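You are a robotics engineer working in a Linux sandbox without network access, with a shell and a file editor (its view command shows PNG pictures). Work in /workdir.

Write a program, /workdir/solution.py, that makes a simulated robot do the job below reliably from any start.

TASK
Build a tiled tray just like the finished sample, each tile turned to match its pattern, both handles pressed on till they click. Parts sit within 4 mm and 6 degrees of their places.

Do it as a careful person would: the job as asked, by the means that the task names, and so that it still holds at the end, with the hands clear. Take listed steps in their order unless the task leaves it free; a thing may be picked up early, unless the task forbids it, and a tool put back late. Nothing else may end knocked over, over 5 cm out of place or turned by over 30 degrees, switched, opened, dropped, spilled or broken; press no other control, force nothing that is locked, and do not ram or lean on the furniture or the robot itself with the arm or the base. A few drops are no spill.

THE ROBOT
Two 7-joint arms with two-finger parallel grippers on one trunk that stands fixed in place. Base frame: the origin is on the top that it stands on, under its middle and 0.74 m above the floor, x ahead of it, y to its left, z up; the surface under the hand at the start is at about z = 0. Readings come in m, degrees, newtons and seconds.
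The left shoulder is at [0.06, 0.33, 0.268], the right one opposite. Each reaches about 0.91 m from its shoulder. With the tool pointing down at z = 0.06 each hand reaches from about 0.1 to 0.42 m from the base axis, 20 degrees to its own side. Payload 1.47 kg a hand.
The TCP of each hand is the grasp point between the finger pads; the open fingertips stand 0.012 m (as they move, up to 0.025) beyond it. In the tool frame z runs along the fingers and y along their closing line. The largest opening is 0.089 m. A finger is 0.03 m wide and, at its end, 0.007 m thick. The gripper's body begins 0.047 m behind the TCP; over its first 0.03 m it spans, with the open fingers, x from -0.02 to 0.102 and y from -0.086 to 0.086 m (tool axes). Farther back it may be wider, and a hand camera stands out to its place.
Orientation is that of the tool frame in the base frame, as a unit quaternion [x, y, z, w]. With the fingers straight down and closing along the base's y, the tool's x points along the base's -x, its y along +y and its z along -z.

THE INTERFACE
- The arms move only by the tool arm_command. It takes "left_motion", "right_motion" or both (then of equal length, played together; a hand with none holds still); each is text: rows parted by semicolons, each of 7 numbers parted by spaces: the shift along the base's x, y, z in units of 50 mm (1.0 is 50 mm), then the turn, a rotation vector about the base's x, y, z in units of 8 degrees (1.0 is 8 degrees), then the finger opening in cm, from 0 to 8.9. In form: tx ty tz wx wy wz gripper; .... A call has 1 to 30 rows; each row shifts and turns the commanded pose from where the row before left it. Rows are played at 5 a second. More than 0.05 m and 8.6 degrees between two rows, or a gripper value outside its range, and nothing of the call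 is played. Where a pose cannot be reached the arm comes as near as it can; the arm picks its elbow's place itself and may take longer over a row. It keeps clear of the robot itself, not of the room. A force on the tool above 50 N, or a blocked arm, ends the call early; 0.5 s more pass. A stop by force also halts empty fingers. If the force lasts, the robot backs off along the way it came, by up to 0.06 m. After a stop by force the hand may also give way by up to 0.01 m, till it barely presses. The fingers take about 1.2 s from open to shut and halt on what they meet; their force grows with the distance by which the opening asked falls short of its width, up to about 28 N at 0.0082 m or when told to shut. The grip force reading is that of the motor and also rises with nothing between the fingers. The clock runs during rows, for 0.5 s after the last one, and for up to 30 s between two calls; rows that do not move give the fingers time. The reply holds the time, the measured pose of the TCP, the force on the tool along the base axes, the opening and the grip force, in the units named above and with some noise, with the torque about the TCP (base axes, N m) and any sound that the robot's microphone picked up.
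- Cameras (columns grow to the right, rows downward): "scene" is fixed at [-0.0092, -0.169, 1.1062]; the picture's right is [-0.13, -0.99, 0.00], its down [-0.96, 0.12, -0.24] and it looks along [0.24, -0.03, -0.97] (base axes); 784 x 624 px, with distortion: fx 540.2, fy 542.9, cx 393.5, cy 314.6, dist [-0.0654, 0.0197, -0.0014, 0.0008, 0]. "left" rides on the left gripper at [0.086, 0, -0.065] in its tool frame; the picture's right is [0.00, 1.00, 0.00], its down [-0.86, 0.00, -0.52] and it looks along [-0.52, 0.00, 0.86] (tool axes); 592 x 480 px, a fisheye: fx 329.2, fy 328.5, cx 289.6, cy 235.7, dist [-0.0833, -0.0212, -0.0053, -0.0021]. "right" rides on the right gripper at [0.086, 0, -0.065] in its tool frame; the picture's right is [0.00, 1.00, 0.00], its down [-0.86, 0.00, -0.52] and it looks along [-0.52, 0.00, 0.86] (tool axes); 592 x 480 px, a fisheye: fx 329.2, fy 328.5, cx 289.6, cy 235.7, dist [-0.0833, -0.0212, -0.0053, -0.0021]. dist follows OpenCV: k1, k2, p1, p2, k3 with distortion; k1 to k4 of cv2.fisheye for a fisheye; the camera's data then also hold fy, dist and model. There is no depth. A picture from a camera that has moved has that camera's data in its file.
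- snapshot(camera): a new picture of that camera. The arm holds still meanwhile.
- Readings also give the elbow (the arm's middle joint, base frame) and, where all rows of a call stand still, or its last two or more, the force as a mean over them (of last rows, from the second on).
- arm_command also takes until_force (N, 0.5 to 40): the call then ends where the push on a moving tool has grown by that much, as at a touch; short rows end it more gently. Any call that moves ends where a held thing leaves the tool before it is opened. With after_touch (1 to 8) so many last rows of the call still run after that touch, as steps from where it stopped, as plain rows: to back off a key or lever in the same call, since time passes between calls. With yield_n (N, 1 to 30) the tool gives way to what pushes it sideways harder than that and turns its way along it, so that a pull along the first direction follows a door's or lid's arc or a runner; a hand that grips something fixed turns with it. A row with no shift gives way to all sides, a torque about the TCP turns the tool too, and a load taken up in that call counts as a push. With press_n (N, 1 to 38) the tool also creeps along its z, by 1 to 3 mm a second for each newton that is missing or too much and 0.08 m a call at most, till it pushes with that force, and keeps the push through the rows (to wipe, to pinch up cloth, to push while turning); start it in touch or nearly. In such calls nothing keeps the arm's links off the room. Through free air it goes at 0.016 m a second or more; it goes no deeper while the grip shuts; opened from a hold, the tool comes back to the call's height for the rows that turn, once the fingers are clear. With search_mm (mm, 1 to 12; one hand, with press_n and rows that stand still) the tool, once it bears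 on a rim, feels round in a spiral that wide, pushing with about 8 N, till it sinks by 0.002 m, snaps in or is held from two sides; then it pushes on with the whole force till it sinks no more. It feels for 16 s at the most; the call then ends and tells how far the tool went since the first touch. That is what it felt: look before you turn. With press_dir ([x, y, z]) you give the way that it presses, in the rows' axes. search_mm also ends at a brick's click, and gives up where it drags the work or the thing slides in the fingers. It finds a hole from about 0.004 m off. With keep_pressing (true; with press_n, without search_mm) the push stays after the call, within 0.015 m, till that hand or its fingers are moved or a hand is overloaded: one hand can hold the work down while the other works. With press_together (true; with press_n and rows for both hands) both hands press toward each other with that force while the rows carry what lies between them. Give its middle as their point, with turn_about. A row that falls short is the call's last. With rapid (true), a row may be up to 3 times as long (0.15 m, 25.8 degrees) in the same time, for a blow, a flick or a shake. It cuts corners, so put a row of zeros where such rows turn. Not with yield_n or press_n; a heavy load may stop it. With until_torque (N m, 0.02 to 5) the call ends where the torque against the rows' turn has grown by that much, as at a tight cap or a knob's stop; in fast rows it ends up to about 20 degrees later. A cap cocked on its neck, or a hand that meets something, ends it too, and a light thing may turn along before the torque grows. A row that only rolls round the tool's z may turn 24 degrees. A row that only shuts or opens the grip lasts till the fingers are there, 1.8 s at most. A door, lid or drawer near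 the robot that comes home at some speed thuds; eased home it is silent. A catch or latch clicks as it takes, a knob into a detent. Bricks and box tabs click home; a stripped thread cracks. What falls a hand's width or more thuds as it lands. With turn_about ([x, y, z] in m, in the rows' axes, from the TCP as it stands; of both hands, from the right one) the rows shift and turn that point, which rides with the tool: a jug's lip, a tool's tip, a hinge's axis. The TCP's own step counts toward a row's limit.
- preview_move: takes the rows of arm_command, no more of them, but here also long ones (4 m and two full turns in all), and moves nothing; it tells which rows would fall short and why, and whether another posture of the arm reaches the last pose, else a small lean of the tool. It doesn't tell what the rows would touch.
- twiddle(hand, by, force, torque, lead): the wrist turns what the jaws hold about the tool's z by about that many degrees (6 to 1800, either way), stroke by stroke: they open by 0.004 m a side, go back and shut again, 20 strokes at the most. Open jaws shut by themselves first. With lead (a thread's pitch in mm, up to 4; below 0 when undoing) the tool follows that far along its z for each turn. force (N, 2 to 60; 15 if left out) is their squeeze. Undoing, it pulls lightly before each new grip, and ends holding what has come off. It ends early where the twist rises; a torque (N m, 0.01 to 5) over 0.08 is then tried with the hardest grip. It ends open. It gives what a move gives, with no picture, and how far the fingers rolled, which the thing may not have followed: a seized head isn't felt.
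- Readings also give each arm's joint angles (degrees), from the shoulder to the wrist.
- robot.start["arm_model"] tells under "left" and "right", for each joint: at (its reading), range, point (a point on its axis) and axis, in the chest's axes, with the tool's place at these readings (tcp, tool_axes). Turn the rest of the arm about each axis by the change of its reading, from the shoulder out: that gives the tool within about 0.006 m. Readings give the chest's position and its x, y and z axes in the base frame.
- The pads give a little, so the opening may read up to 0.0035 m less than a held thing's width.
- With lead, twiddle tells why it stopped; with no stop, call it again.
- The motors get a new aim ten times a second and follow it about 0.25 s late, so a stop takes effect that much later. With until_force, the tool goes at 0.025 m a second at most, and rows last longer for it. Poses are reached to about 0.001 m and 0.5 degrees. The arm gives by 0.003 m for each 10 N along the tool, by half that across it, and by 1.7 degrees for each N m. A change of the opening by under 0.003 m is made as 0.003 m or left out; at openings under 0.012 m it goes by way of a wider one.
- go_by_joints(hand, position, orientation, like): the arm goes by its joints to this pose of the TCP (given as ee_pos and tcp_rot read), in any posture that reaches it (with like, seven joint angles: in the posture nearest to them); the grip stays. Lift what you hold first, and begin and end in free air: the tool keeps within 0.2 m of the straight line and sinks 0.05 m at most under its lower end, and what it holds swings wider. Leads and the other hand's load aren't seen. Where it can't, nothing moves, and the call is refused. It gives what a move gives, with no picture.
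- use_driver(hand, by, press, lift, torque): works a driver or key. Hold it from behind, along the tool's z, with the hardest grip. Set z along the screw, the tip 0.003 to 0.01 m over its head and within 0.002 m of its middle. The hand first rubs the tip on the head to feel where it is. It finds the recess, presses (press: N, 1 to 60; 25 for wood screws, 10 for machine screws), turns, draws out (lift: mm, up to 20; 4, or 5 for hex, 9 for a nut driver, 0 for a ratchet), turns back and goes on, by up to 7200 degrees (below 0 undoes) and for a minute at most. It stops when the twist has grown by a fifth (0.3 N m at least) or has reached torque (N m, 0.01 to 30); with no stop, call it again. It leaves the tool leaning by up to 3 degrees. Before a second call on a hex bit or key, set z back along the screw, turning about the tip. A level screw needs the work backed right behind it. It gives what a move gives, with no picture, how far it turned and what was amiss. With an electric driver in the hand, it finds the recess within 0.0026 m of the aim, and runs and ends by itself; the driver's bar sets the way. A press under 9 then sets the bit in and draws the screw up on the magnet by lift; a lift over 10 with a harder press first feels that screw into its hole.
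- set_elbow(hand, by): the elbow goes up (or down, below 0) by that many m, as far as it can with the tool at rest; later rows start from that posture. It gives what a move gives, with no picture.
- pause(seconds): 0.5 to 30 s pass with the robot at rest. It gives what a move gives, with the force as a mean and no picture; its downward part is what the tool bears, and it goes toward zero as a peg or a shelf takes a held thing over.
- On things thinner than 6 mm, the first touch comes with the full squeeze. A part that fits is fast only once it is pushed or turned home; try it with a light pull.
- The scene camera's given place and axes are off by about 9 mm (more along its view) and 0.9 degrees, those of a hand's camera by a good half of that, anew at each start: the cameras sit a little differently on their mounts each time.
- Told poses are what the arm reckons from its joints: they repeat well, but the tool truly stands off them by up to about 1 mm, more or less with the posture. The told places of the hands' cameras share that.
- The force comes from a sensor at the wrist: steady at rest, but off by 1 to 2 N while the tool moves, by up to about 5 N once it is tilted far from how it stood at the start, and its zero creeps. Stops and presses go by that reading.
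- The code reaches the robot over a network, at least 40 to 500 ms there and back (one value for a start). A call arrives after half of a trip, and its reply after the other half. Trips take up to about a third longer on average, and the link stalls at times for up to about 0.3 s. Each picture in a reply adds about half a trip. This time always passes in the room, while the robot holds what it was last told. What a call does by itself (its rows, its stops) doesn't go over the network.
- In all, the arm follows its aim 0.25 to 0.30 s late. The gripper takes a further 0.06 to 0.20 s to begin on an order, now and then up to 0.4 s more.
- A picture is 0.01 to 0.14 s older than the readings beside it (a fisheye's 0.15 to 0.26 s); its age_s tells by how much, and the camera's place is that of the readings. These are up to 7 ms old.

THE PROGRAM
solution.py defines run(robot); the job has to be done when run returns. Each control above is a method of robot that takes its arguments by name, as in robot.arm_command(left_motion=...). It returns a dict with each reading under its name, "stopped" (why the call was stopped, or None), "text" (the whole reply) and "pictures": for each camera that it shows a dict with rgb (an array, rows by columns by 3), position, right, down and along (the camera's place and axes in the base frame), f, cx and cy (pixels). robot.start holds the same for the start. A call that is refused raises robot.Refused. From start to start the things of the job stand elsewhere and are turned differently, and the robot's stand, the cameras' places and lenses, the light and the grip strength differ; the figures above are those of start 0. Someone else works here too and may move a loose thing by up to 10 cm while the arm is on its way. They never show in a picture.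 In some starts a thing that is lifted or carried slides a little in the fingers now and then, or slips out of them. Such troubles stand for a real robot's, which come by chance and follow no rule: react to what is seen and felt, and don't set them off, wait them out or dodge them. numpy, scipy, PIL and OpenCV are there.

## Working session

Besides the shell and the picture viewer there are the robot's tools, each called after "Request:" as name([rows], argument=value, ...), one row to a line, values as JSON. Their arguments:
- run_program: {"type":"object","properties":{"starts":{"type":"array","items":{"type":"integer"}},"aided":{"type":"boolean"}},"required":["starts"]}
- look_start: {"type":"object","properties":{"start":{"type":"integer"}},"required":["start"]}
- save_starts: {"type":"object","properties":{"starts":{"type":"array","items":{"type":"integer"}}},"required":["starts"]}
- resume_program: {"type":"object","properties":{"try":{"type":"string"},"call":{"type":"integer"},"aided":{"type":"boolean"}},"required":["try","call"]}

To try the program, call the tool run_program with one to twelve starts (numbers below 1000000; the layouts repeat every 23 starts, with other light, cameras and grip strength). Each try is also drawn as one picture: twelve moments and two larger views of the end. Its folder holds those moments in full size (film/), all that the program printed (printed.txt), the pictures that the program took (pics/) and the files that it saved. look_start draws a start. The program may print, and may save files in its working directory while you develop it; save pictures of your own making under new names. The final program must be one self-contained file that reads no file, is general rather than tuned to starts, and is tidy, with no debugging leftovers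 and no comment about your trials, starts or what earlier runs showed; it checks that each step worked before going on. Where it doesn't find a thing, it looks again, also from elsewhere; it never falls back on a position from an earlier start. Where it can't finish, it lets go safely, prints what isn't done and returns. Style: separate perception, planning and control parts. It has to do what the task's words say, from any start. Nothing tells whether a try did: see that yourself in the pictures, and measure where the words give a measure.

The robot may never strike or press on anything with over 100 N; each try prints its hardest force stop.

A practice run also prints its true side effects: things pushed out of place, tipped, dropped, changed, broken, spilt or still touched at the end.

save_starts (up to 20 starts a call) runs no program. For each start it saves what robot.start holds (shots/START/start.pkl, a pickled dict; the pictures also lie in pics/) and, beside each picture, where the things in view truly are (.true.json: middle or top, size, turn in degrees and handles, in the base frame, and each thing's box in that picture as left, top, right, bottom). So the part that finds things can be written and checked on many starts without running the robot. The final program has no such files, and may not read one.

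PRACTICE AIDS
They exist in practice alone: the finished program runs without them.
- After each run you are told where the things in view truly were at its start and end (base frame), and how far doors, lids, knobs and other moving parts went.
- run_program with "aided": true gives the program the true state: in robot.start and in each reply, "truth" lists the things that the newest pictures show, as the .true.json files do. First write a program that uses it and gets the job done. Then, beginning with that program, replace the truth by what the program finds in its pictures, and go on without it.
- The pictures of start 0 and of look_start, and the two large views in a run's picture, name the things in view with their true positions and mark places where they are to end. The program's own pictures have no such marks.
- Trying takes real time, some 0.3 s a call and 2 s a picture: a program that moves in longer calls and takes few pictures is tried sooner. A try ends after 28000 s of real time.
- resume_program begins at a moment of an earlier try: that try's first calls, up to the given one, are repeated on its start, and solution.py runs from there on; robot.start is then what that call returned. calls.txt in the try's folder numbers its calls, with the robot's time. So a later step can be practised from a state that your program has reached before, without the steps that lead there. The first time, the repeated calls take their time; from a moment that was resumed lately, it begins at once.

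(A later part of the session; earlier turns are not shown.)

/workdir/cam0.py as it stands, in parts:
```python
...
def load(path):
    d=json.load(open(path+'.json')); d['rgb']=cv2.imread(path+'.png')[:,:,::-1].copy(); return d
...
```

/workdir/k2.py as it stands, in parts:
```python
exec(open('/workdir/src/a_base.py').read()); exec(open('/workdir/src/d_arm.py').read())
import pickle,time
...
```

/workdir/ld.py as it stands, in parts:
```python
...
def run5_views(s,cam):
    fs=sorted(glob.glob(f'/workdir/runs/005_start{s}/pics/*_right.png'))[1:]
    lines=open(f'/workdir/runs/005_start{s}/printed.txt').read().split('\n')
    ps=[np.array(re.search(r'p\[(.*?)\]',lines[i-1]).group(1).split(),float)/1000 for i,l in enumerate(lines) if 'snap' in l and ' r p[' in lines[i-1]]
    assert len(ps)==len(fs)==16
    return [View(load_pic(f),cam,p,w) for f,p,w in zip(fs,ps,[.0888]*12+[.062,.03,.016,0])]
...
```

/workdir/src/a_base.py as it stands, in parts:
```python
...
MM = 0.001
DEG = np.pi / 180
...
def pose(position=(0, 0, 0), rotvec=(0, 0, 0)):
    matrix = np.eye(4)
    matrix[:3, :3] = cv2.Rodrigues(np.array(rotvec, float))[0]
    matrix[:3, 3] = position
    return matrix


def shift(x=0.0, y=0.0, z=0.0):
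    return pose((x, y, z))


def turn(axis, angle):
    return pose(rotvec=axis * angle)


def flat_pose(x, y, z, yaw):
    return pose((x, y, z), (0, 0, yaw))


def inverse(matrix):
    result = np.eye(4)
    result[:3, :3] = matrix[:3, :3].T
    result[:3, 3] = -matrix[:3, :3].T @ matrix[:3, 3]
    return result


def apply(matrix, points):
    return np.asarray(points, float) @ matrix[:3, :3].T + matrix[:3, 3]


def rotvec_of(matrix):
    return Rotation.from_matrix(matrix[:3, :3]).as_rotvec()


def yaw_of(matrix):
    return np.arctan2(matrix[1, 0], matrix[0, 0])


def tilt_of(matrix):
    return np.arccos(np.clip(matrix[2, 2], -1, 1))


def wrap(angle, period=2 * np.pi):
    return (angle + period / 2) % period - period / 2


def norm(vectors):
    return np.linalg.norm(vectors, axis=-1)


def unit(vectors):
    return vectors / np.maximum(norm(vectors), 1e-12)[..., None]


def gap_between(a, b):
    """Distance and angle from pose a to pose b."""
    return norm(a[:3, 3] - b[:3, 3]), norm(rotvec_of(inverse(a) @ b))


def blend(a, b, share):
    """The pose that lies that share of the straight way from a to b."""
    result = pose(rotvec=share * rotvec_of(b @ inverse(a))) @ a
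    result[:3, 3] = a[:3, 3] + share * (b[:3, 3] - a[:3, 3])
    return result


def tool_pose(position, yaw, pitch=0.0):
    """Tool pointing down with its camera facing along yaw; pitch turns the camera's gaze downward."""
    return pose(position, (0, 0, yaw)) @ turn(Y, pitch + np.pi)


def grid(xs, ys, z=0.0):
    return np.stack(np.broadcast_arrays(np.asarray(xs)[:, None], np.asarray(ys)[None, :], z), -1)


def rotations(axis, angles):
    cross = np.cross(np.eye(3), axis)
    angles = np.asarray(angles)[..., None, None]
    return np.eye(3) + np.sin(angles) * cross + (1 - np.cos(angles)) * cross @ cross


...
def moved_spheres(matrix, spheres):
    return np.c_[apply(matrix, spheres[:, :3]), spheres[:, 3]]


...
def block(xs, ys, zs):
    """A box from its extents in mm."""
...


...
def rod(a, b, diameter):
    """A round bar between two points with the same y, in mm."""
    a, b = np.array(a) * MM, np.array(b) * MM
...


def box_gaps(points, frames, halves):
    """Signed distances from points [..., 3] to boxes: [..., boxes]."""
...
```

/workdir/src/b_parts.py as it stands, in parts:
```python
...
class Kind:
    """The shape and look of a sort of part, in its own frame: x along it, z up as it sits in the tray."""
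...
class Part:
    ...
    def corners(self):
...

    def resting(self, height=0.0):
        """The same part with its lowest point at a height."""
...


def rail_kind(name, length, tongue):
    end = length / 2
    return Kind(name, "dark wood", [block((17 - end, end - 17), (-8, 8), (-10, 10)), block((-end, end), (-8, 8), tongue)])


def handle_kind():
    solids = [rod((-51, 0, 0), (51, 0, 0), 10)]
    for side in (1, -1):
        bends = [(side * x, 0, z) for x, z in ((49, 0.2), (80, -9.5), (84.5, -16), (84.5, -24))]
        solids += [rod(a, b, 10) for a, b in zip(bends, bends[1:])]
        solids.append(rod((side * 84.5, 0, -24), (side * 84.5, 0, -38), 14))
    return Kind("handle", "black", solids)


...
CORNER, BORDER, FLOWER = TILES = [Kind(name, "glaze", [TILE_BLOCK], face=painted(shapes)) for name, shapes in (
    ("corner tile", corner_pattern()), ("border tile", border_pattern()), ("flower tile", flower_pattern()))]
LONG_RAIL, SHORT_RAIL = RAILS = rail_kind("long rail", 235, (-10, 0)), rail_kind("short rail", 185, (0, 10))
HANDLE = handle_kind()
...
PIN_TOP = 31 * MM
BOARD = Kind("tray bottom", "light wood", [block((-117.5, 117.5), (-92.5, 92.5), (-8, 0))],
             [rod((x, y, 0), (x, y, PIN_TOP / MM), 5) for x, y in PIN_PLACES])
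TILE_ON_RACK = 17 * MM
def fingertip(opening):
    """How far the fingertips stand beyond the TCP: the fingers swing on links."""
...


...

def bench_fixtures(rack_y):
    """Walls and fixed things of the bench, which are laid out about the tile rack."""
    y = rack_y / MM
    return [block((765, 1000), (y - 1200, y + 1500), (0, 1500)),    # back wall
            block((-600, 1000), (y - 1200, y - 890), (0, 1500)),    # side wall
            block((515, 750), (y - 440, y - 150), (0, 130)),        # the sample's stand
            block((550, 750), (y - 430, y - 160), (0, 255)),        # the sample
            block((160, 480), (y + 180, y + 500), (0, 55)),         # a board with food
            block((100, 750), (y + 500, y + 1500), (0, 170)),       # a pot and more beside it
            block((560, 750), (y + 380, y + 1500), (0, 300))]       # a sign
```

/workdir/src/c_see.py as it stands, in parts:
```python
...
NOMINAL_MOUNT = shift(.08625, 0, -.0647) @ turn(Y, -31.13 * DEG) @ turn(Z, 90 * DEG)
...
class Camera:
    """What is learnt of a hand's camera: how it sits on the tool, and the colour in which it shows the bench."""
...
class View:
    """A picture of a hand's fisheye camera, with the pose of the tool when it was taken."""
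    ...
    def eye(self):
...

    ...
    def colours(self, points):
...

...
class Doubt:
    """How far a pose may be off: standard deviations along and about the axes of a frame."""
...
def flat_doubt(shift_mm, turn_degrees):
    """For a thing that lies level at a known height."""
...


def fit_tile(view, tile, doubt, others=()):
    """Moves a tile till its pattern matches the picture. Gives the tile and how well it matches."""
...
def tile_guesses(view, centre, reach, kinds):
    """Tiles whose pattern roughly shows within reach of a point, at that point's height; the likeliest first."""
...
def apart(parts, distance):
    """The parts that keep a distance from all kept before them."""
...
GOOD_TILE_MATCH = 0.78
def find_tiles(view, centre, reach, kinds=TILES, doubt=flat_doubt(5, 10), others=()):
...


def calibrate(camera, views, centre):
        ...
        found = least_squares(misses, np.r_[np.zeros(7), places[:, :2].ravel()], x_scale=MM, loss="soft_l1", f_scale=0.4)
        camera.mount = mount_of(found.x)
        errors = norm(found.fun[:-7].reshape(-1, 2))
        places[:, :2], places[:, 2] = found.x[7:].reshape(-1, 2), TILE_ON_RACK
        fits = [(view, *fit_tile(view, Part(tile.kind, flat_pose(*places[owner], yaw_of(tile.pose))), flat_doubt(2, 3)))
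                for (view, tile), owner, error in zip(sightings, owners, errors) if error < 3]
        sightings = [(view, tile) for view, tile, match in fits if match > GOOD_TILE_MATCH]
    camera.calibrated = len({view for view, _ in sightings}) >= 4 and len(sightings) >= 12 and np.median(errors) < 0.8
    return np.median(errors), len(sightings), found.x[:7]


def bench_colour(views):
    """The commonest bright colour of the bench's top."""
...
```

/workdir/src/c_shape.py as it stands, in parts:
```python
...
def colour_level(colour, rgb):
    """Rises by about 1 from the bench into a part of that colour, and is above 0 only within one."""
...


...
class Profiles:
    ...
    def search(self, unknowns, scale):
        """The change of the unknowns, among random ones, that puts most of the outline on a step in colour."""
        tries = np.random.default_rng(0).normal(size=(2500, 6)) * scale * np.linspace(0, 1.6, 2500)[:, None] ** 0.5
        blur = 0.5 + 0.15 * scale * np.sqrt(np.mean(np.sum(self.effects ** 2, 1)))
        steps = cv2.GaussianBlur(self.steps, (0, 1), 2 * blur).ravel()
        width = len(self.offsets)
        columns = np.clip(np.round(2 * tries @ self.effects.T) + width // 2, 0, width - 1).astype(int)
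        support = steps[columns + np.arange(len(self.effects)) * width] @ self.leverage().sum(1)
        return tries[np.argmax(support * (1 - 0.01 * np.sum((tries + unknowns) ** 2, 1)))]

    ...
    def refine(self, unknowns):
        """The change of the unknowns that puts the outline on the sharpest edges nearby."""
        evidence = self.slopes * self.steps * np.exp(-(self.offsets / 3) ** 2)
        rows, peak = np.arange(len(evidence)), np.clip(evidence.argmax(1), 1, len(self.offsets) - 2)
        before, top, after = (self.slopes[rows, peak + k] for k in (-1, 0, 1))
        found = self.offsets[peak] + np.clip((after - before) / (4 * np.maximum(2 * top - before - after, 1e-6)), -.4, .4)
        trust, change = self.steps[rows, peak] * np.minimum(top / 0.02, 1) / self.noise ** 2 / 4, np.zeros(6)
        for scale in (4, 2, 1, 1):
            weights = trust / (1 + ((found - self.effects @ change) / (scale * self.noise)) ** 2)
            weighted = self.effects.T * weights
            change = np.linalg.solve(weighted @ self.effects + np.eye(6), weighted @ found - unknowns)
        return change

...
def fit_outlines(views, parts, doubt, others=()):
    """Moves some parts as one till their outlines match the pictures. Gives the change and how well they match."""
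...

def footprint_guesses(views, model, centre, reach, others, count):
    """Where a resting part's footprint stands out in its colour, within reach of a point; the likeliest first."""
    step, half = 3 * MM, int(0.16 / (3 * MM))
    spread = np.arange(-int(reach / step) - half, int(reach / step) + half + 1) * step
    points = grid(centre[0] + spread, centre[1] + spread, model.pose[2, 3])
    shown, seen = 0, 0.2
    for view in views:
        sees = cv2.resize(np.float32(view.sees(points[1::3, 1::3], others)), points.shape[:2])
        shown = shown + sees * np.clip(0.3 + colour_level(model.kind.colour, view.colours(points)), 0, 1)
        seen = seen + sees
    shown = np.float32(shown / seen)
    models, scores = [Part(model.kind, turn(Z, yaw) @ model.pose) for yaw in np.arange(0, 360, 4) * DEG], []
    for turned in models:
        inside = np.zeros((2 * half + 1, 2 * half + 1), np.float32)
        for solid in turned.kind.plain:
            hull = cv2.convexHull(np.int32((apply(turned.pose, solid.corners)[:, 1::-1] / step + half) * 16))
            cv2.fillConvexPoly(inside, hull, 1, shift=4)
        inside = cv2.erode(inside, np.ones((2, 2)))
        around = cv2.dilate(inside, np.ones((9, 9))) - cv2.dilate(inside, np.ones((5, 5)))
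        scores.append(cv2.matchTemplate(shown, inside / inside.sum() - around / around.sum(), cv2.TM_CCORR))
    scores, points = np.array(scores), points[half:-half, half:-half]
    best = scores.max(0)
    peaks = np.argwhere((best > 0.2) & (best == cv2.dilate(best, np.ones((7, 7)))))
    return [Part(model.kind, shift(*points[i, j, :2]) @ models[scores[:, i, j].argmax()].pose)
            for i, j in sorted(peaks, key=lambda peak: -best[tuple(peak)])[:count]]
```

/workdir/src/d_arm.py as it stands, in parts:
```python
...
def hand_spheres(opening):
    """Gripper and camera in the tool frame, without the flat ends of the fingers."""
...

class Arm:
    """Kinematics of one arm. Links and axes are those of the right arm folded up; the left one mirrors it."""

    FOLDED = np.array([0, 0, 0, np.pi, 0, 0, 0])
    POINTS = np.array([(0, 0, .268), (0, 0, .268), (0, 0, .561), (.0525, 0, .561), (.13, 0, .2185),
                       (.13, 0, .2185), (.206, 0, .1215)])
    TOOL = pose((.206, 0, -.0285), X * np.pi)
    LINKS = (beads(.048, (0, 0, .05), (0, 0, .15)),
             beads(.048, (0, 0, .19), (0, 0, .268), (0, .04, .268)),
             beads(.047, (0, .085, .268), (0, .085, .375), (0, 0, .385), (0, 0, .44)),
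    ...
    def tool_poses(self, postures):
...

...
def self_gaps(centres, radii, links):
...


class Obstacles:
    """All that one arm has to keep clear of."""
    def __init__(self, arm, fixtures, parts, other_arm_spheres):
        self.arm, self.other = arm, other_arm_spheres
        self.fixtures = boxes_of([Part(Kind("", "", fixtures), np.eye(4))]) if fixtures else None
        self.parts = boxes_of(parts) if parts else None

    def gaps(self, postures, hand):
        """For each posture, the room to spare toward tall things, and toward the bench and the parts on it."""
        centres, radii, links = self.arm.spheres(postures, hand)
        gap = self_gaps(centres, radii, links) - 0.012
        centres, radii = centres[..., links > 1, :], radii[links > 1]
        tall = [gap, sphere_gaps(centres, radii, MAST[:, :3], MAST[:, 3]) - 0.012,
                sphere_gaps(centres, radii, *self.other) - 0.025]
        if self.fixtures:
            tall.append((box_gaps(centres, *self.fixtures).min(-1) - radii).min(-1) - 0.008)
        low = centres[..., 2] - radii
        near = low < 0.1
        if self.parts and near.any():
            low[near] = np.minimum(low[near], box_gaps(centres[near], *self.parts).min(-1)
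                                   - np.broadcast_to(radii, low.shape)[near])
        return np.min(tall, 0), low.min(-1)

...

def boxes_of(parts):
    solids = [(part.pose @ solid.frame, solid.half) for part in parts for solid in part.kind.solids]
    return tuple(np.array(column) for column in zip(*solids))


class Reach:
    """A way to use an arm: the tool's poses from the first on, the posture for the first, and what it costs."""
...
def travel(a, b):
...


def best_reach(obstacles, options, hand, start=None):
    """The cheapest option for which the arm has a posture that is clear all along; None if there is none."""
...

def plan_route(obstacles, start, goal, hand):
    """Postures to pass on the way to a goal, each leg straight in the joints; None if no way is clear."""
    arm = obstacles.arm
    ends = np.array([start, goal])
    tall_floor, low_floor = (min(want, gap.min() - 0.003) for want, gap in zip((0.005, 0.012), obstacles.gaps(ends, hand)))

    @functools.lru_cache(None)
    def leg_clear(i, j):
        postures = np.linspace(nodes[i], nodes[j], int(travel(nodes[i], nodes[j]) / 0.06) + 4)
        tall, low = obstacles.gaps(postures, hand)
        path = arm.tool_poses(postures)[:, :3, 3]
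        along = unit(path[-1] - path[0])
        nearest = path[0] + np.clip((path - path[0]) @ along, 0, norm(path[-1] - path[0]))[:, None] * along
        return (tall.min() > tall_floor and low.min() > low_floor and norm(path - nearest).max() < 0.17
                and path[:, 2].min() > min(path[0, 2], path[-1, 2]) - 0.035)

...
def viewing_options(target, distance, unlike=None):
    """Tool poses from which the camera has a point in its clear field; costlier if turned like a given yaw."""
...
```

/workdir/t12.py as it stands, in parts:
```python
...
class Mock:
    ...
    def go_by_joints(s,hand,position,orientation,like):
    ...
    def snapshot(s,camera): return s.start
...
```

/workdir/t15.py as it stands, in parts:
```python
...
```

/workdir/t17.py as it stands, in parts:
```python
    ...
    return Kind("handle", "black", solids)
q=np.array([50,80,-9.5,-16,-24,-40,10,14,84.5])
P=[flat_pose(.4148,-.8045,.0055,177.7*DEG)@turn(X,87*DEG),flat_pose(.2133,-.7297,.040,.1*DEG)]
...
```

View /workdir/view/a.jpg

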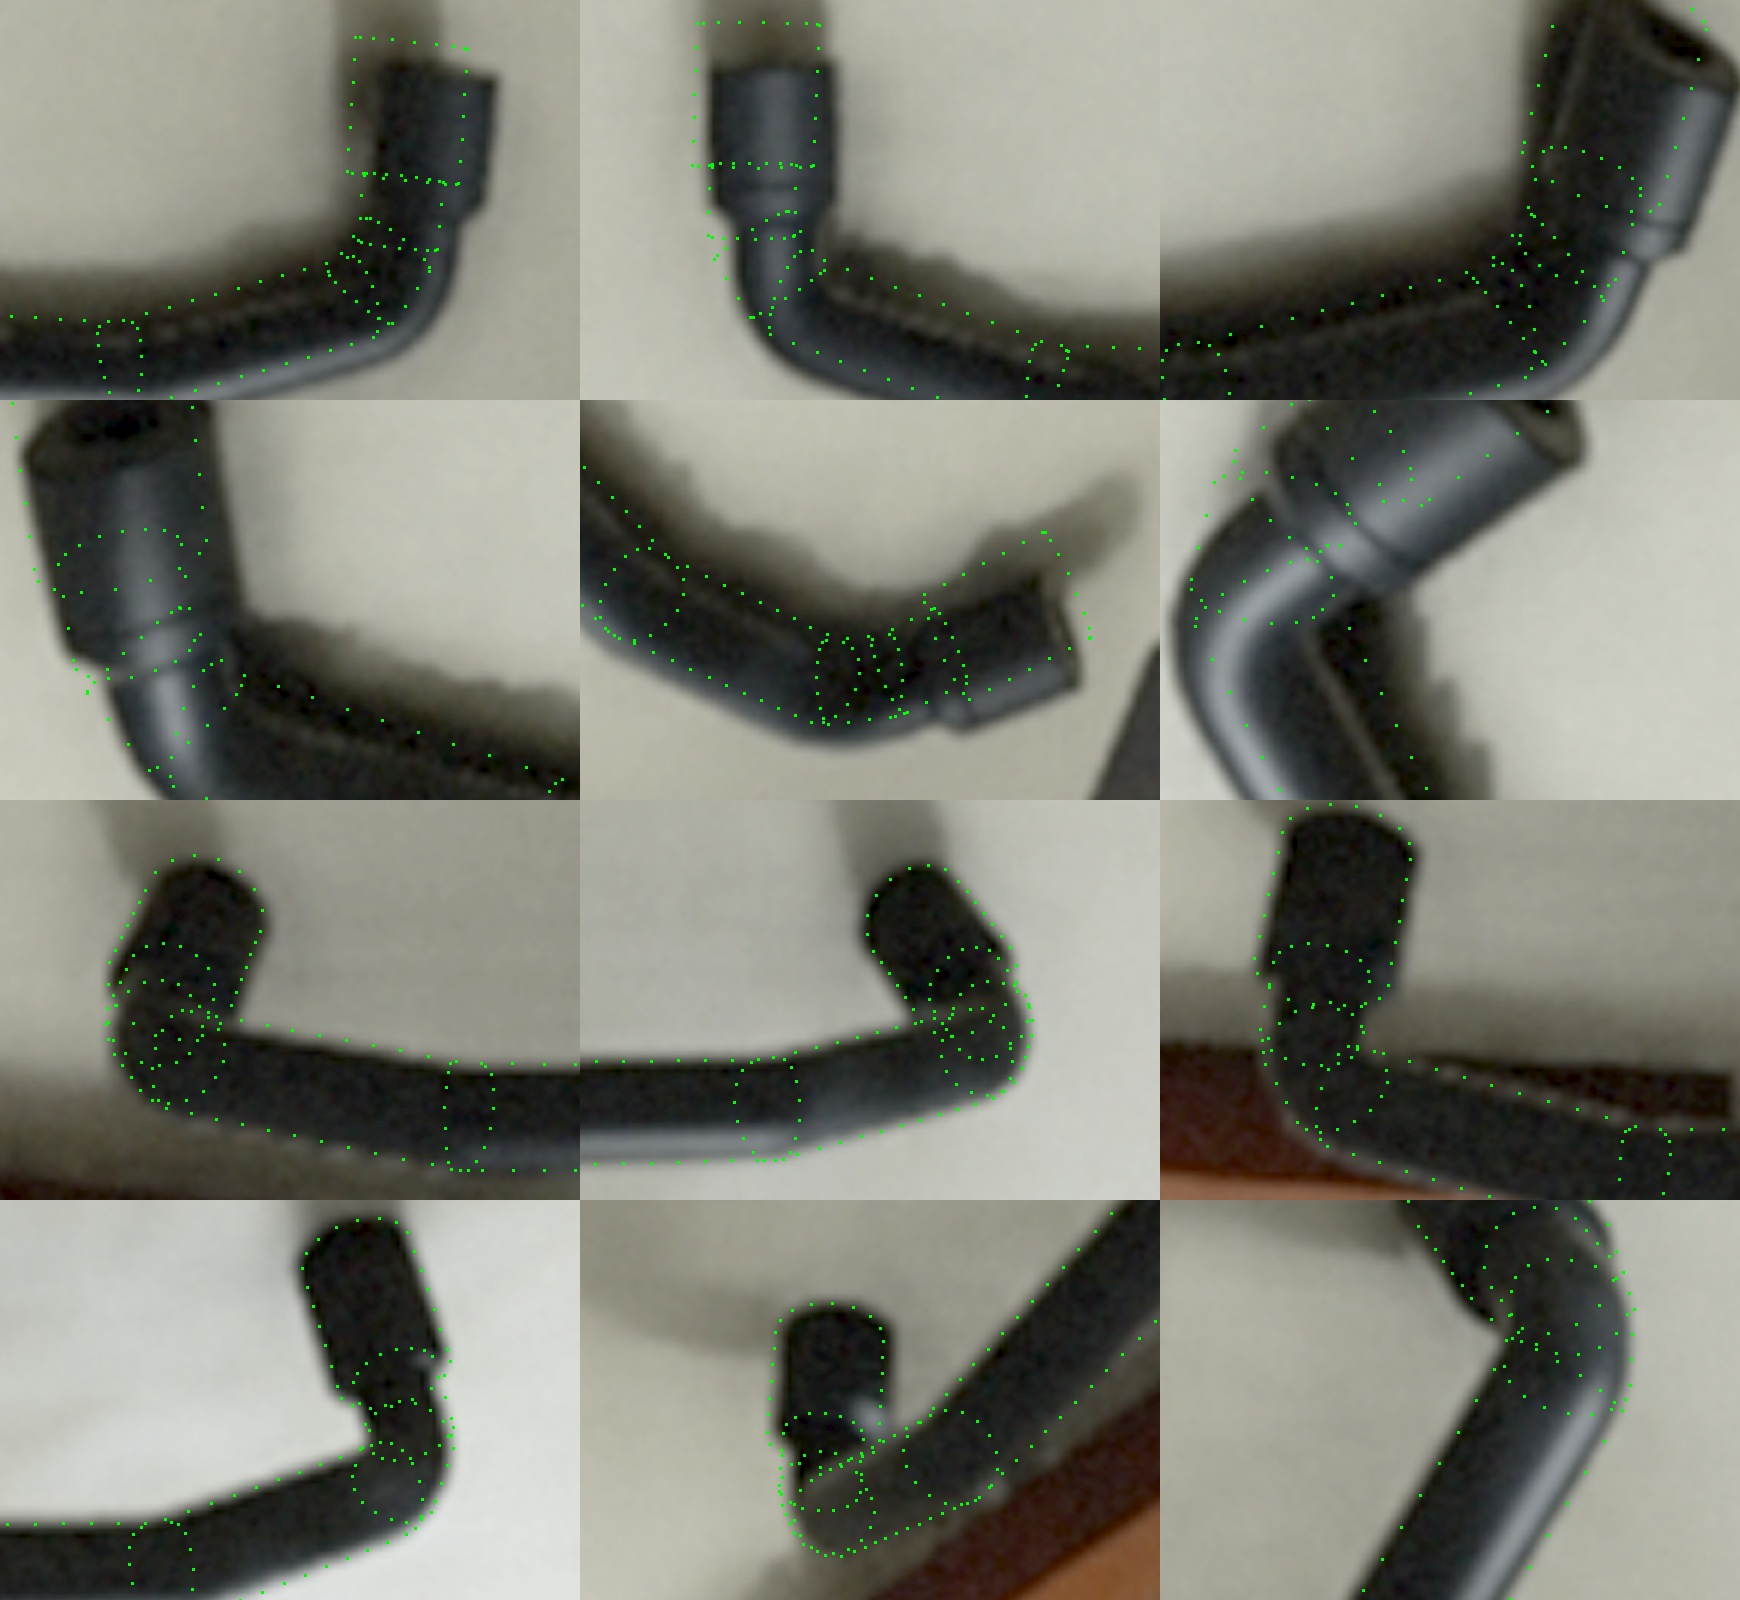

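```bash
cd /workdir && python - <<'E'
p='/workdir/src/c_shape.py'; s=open(p).read()
s=s.replace("steps = cv2.GaussianBlur(self.steps, (0, 1), 2 * blur).ravel()","steps = cv2.GaussianBlur(self.steps * np.clip(self.slopes / 0.1, 0.1, 1), (0, 1), 2 * blur).ravel()")
s=s.replace("np.minimum(top / 0.02, 1)","np.minimum(top / 0.06, 1)")
open(p,'w').write(s)
p='/workdir/src/b_parts.py'; s=open(p).read()
s=s.replace("((49, 0.2), (80, -9.5), (84.5, -16), (84.5, -24))","((49, 0.3), (80, -9.5), (84.5, -16), (84.5, -24))").replace("rod((side * 84.5, 0, -24), (side * 84.5, 0, -38), 14)","rod((side * 84.5, 0, -23), (side * 84.5, 0, -40), 14)")
open(p,'w').write(s)
E
sed -i 's/-16,-24,-40/-16,-23,-40/' t17.py; python t17.py;  python t15.py 0 7 14 19 20 21 6 8 10 16 22 13
```

```text
handle      [ 414.92 -804.4     6.16] yaw  177.75 tilt  88.0 0.7728837802452259
handle      [ 213.41 -729.57   40.89] yaw    0.06 tilt   0.6 0.9685654945442255
0 1.00(0.8,0.2) 0.25 | 0.99(0.1,-0.3) 0.97(0.3,0.2) 0.37 0.13 | 0.59 1.00 0.47 0.99(0.1,0.2) 0.40 0.31 0.49 | 0.07 0.99 0.36 0.14 | 1.00 0.09 0.25 0.21
7 0.98(-0.2,-0.5) 0.12 | 1.00(0.4,0.0) 1.00(0.1,0.1) 0.34 0.11 | 0.94(-0.8,-0.4) 0.39 0.48 0.32 0.46 0.99 0.50 | 0.08 0.06 0.06 0.05 | 1.00 1.00 0.08 0.12
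14 0.99(0.8,-0.2) 0.16 | 0.90(1.4,0.0) 0.99(1.0,-0.5) 0.49 0.09 | 0.99 0.98(0.6,0.1) 0.43 0.34 0.67 0.56 0.33 | 0.26 0.16 0.08 0.06 | 0.95 0.97 0.04 0.04
19 0.99(-0.9,-0.4) 0.19 | 0.89(1.5,1.6) 0.93(-1.9,-2.5) 0.18 0.18 | 0.97 0.44 0.95(0.2,0.0) 0.51 0.50 0.36 0.42 | 0.08 0.18 0.27 0.11 | 0.97 0.90 0.18 0.17
20 1.00(0.8,-0.4) 0.49 | 1.00(0.7,-0.1) 1.00(0.4,0.2) 0.10 0.49 | 1.00 1.00(-0.0,-0.4) 0.64 0.41 0.48 0.53 0.49 | 0.33 0.22 0.36 0.37 | 0.28 0.07 0.16 0.07
21 0.96(-0.3,-0.6) 0.21 | 0.99(0.3,-0.1) 1.00(1.1,0.9) 0.27 0.38 | 1.00 0.99(0.7,1.1) 0.43 0.41 0.52 0.38 0.48 | 0.99 0.06 0.07 0.06 | 0.98 0.55 0.13 0.10
6 1.00(-0.2,-0.4) 0.14 | 1.00(0.6,-0.5) 0.99(-0.2,0.3) 0.21 0.19 | 0.41 0.41 0.97(-0.0,0.9) 0.50 0.39 0.99 0.46 | 0.35 0.98 0.08 0.19 | 0.88 0.05 0.20 0.39
8 0.99(-0.1,0.7) 0.29 | 0.97(0.8,1.5) 1.00(-0.4,-0.7) 0.12 0.15 | 1.00 0.54 0.41 0.45 0.46 0.48 0.96(0.9,0.9) | 0.29 0.44 0.54 0.06 | 0.97 1.00 0.41 0.13
10 1.00(-0.1,-0.1) 0.17 | 0.92(0.2,-0.3) 0.99(0.6,0.1) 0.40 0.39 | 0.94 0.50 0.91(0.8,0.6) 0.42 0.33 0.35 0.43 | 0.18 0.30 0.30 0.18 | 0.85 0.07 0.16 0.12
16 1.00(0.4,-0.4) 0.07 | 0.99(-0.7,0.1) 0.93(1.7,-0.9) 0.10 0.12 | 0.41 0.33 0.51 0.98(-0.5,-0.4) 0.44 0.98 0.30 | 0.02 0.03 0.15 0.26 | 0.94 0.74 0.34 0.44
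22 0.99(0.5,0.1) 0.28 | 1.00(-1.1,1.7) 0.99(-1.1,0.1) 0.18 0.63 | 0.38 0.50 0.53 1.00(-2.1,0.3) 0.55 1.00 0.52 | 0.13 0.97 0.26 0.05 | 0.95 0.07 0.18 0.25
13 0.98(0.6,0.4) 0.17 | 0.91(1.0,-0.6) 0.99(0.9,0.6) 0.36 0.07 | 0.96 0.44 0.59 1.00(0.4,-0.2) 0.32 0.47 0.39 | 0.27 0.10 0.04 0.17 | 0.93 0.98 0.13 0.05
```

View /workdir/view/a.jpg

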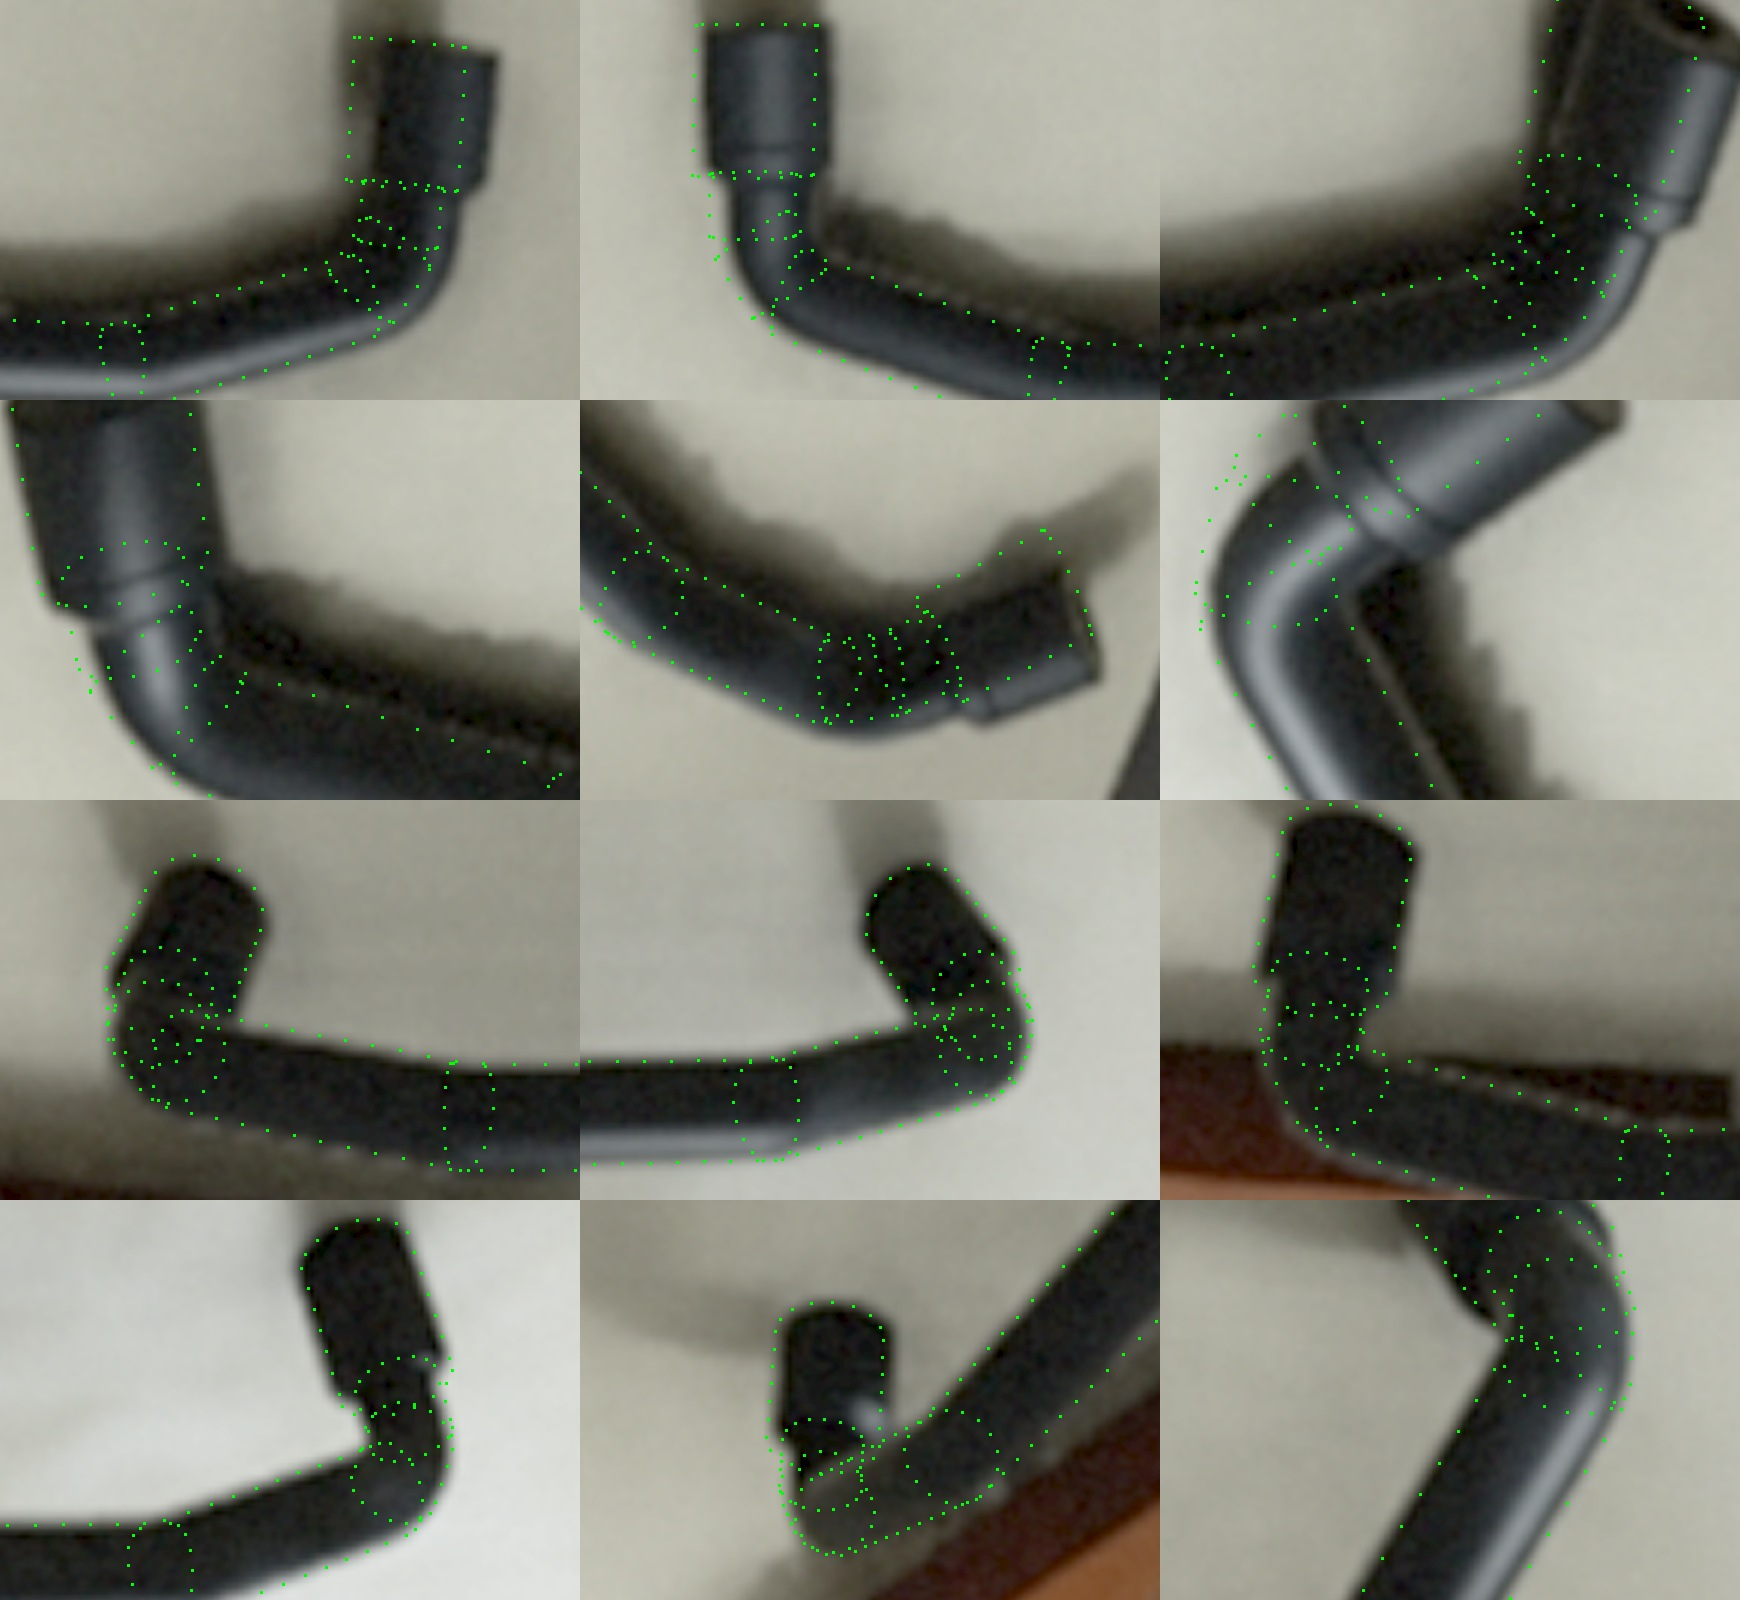

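```bash
cd /workdir && python - <<'E'
import re
p='/workdir/src/b_parts.py'; s=open(p).read()
i=s.index('def bench_fixtures')
s=s[:i]+'''# The bench, in a frame under the middle of the tile rack's width.
RACK_X = 0.33
BENCH_TOP = np.array([(-0.1, -0.865), (0.74, 0.17)])
RACK = Kind("rack", "light wood", [block((168, 490), (y - 16, y + 16), (0, 8)) for y in (-86, 0, 86)]
            + [block((325, 334), (-86, 86), (0, 8))])
FIXTURES = Kind("fixtures", "", [
    block((765, 1000), (-1200, 1500), (0, 1500)),    # back wall
    block((-600, 1000), (-1200, -890), (0, 1500)),   # side wall
    block((518, 750), (-440, -150), (0, 30)),        # the sample's stand
    block((535, 750), (-435, -155), (0, 130)),       # the sample, which leans back
    block((550, 750), (-430, -160), (0, 255)),
    block((160, 480), (180, 500), (0, 55)),          # a board with food
    block((100, 750), (500, 1500), (0, 170)),        # a pot and more beside it
    block((560, 750), (380, 1500), (0, 300))])       # a sign
PEDESTALS = Kind("arm bases and mast", "", [rod((x, y, 0), (x, y, height), diameter) for x, y, height, diameter in (
    (60, 330, 330, 100), (60, -330, 330, 100), (0, 0, 110, 100))])

'''
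open(p,'w').write(s)

p='/workdir/src/c_shape.py'; s=open(p).read()
i=s.index('def footprint_guesses')
s=s[:i]+'''def footprint_guesses(views, model, area, others, count):
    """Where a resting part's footprint stands out in its colour, within an area of the bench; the likeliest first."""
    step, half = 3 * MM, 52
    points = grid(*(np.arange(low - half * step, high + half * step, step) for low, high in area.T), model.pose[2, 3])
    shown, seen = 0, 0.2
    for view in views:
        ground = (view.eye + (points - view.eye) * view.eye[2] / (view.eye[2] - model.pose[2, 3]))[..., :2]
        sees = cv2.resize(np.float32(view.sees(points[1::3, 1::3], others)), points.shape[1::-1])
        sees *= ((ground > area[0]) & (ground < area[1])).all(-1)
        shown = shown + sees * np.clip(0.3 + colour_level(model.kind.colour, view.colours(points)), 0, 1)
        seen = seen + sees
    shown = np.float32(shown / seen)
    models, scores = [Part(model.kind, turn(Z, yaw) @ model.pose) for yaw in np.arange(0, 360, 4) * DEG], []
    for turned in models:
        inside = np.zeros((2 * half + 1, 2 * half + 1), np.float32)
        for solid in turned.kind.plain:
            hull = cv2.convexHull(np.int32((apply(turned.pose, solid.corners)[:, 1::-1] / step + half) * 16))
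            cv2.fillConvexPoly(inside, hull, 1, shift=4)
        inside = cv2.erode(inside, np.ones((2, 2)))
        around = cv2.dilate(inside, np.ones((9, 9))) - cv2.dilate(inside, np.ones((5, 5)))
        scores.append(cv2.matchTemplate(shown, inside / inside.sum() - around / around.sum(), cv2.TM_CCORR))
    scores, points = np.array(scores), points[half:-half, half:-half]
    best = scores.max(0)
    peaks = np.argwhere((best > 0.2) & (best == cv2.dilate(best, np.ones((7, 7)))))
    return [Part(model.kind, shift(*points[i, j, :2]) @ models[scores[:, i, j].argmax()].pose)
            for i, j in sorted(peaks, key=lambda peak: -best[tuple(peak)])[:count]]


# ======================================================================================
# Perception: any loose part
# ======================================================================================

LEVELS = np.array([0, 8, 17]) * MM  # the bench; the rack or the tray's bottom; tiles on those
ANY_LIE = Doubt((3, 3, 3), (4, 2.5, 2))


def rolls_of(kind):
    """The turns about its length in which a part can rest, the usual ones first."""
    return np.array((0, 87, -87) if kind is HANDLE else (0, 90, -90, 180) if kind in RAILS else (0,)) * DEG


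def good_match(kind):
    return {"glaze": GOOD_TILE_MATCH, "black": 0.6}.get(kind.colour, 0.7)


def fit_part(views, part, doubt, others):
    """Moves a part till it matches the pictures. Gives a new part and how well it matches."""
    others = [other for other in others if other is not part]
    if part.kind in TILES:
        return max((fit_tile(view, part, doubt, others) for view in views), key=lambda fit: fit[1])
    change, match = fit_outlines(views, [part], doubt, others)
    return Part(part.kind, change @ part.pose), match


def fit_loose(views, part, others):
    """Fits a part in any lie, but takes it to rest flat where that suits the pictures as well."""
    others = [other for other in others if other is not part]
    free, match = fit_part(views, part, ANY_LIE, others)
    level = flat_pose(*free.pose[:3, 3], yaw_of(free.pose))
    flat = min((Part(part.kind, level @ turn(X, roll)).resting(height) for roll in rolls_of(part.kind) for height in LEVELS),
               key=lambda model: np.ptp(model.corners() - free.corners(), axis=0).max() + gap_between(model.pose, free.pose)[0])
    if abs(flat.corners() - free.corners()).max() < (7 if part.kind is HANDLE else 3.5) * MM:
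        flat, flat_match = fit_part(views, flat, flat_doubt(2, 1.5), others)
        if flat_match > match - 0.1:
            return flat, flat_match
    return free, match


def find_shapes(views, kind, wanted, area, others):
    """Up to so many rails, handles or bottoms. Unusual lies are tried only if some are still missing."""
    found, rolls = [], rolls_of(kind)
    for tried, height in ((rolls[:2 if kind is HANDLE else 1], 0), (rolls, 0), (rolls, 8 * MM), (rolls, 20 * MM)):
        fits = [fit_loose(views, guess, others + found) if height else fit_part(views, guess, flat_doubt(4, 2.5), others + found)
                for roll in tried
                for guess in footprint_guesses(views, Part(kind, turn(X, roll)).resting(height), area, others + found, 3 * wanted + 1)]
        for part, match in sorted(fits, key=lambda fit: -fit[1]):
            if match > good_match(kind) + 0.05 and len(found) < wanted and not any(meet(part, other) for other in others + found):
                found.append(part)
        if len(found) == wanted:
            break
    return found


def meet(a, b):
    """Whether two parts would take up the same room."""
    return any(box_gaps(one.pose[None, :3, 3], *boxes_of([other])).min() < MM for one, other in ((a, b), (b, a)))


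'''
open(p,'w').write(s)

p='/workdir/src/d_arm.py'; s=open(p).read()
s=s.replace('''def boxes_of(parts):
    solids = [(part.pose @ solid.frame, solid.half) for part in parts for solid in part.kind.solids]
    return tuple(np.array(column) for column in zip(*solids))


''','')
s=s.replace("boxes_of([Part(Kind(\"\", \"\", fixtures), np.eye(4))]) if fixtures else None","boxes_of(fixtures) if fixtures else None")
s=s.replace('''class Arm:
''','''def finger_spheres(opening):
    """The flat ends of the fingers in the tool frame."""
    return np.array([(x, side * (opening / 2 + 0.0035), fingertip(opening) - back, 0.0035)
                     for x in np.linspace(-0.012, 0.012, 5) for side in (1, -1) for back in (0.0035, 0.012)])


class Arm:
''',1)
s=s.replace("gap = self_gaps(centres, radii, links) - 0.012","gap = self_gaps(centres, radii, links) - 0.015")
s=s.replace('''def plan_route(obstacles, start, goal, hand):
    """Postures to pass on the way to a goal, each leg straight in the joints; None if no way is clear."""''','''def plan_route(obstacles, start, goal, hand, refused):
    """Postures to pass on the way to a goal, each leg straight in the joints; None if no way is clear.

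    Legs like those that the robot has refused are left out.
    """''')
s=s.replace('''    def leg_clear(i, j):
''','''    def leg_clear(i, j):
        if any(travel(nodes[i], a) + travel(nodes[j], b) < 0.45 for a, b in refused):
            return False
''')
open(p,'w').write(s)
p='/workdir/src/b_parts.py'; s=open(p).read()
s=s.replace('''def rail_kind(''','''def boxes_of(parts):
    solids = [(part.pose @ solid.frame, solid.half) for part in parts for solid in part.kind.solids]
    return tuple(np.array(column) for column in zip(*solids))


def rail_kind(''',1)
open(p,'w').write(s)
p='/workdir/src/c_see.py'; s=open(p).read()
s=s.replace("    return np.median(errors), len(sightings), found.x[:7]\n","")
open(p,'w').write(s)
E
cat > src/e_plan.py <<'E'
# ======================================================================================
# Planning: the tray, the grips and free places
# ======================================================================================

LIFT = 0.055            # parts are carried this far above their places
TILE_PITCH = 0.0505     # along the finished tray
SPACED_PITCH = 0.064    # leaves room for the fingers between the tiles of a row
ROW_PITCH = 0.0512


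def raised(placement, height):
    return shift(z=height) @ placement


class Slot:
    """A place for one part, in the frame of the tray's bottom. The part is first set down at its start."""

    def __init__(self, kind, place, start=None):
        self.kind, self.place, self.part = kind, place, None
        self.start = place if start is None else start

    def holds(self, placement, distance, angle):
        """Whether a pose lies that near to the way from the start to the place."""
        nearest = self.place.copy()
        nearest[0, 3] = np.clip(placement[0, 3], *sorted((self.start[0, 3], self.place[0, 3])))
        gaps = [gap_between(nearest @ half_turn, placement) for half_turn in symmetries(self.kind)]
        return any(off < distance and turned < angle for off, turned in gaps)


def symmetries(kind):
    return [np.eye(4)] if kind in TILES else [np.eye(4), turn(Z, np.pi)]


def tile_slot(column, row):
    """The sample's pattern: blue borders face outward, and the two halves of the flower face each other."""
    if row and abs(column) > 1:
        kind, yaw = CORNER, np.arctan2(row, np.sign(column)) - np.pi / 4
    elif row or abs(column) > 1:
        kind, yaw = BORDER, np.arctan2(row, 0 if row else column)
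    else:
        kind, yaw = FLOWER, np.arctan2(0, -column)
    return Slot(kind, *(flat_pose(column * pitch, row * ROW_PITCH, 9 * MM, yaw) for pitch in (TILE_PITCH, SPACED_PITCH)))


class Tray:
    """The tray's bottom and the slots on it."""

    def __init__(self, bottom):
        self.bottom = bottom
        self.long_rails = [Slot(LONG_RAIL, shift(0, side * 84.5 * MM, 10 * MM)) for side in (1, -1)]
        self.short_rails, self.handles = ([Slot(kind, flat_pose(side * 109.5 * MM, 0, height, np.pi / 2)) for side in (1, -1)]
                                          for kind, height in ((SHORT_RAIL, 10 * MM), (HANDLE, 60 * MM)))
        self.rows = [[tile_slot(column, row) for column in (-1.5, -0.5, 0.5, 1.5)] for row in (1, -1, 0)]
        self.tiles = [slot for row in self.rows for slot in row]
        self.slots = self.long_rails + self.tiles + self.short_rails + self.handles

    def parts(self):
        return [self.bottom] + [slot.part for slot in self.slots if slot.part]

    def woodwork(self):
        return [part for part in self.parts() if "wood" in part.kind.colour]

    def move(self, change):
        for part in self.parts():
            part.pose = change @ part.pose

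    def local(self, part):
        return inverse(self.bottom.pose) @ part.pose


class Grip:
    """A way to hold a part: the tool's pose in the part's frame, and the width between the fingers."""

    def __init__(self, roll, yaw, along, tip_height, width, cost):
        self.pose = turn(X, roll) @ turn(Z, yaw) @ tool_pose((along, 0, tip_height + fingertip(width)), 0)
        self.width, self.cost, self.roll, self.along = width, cost, roll, along


def grips_of(kind):
    """Families of grips; in each, the same grip from deep to shallow.

    Rails and handles are best held with one end right under the camera, where it can be measured.
    """
    if kind in TILES:
        return [[Grip(0, yaw, 0, -depth * MM, kind.width, (7.5 - depth) / 2) for depth in (7.5, 6, 4.5)]
                for yaw in np.arange(4) * np.pi / 2]
    best, families = 0.092 - kind.length / 2, []
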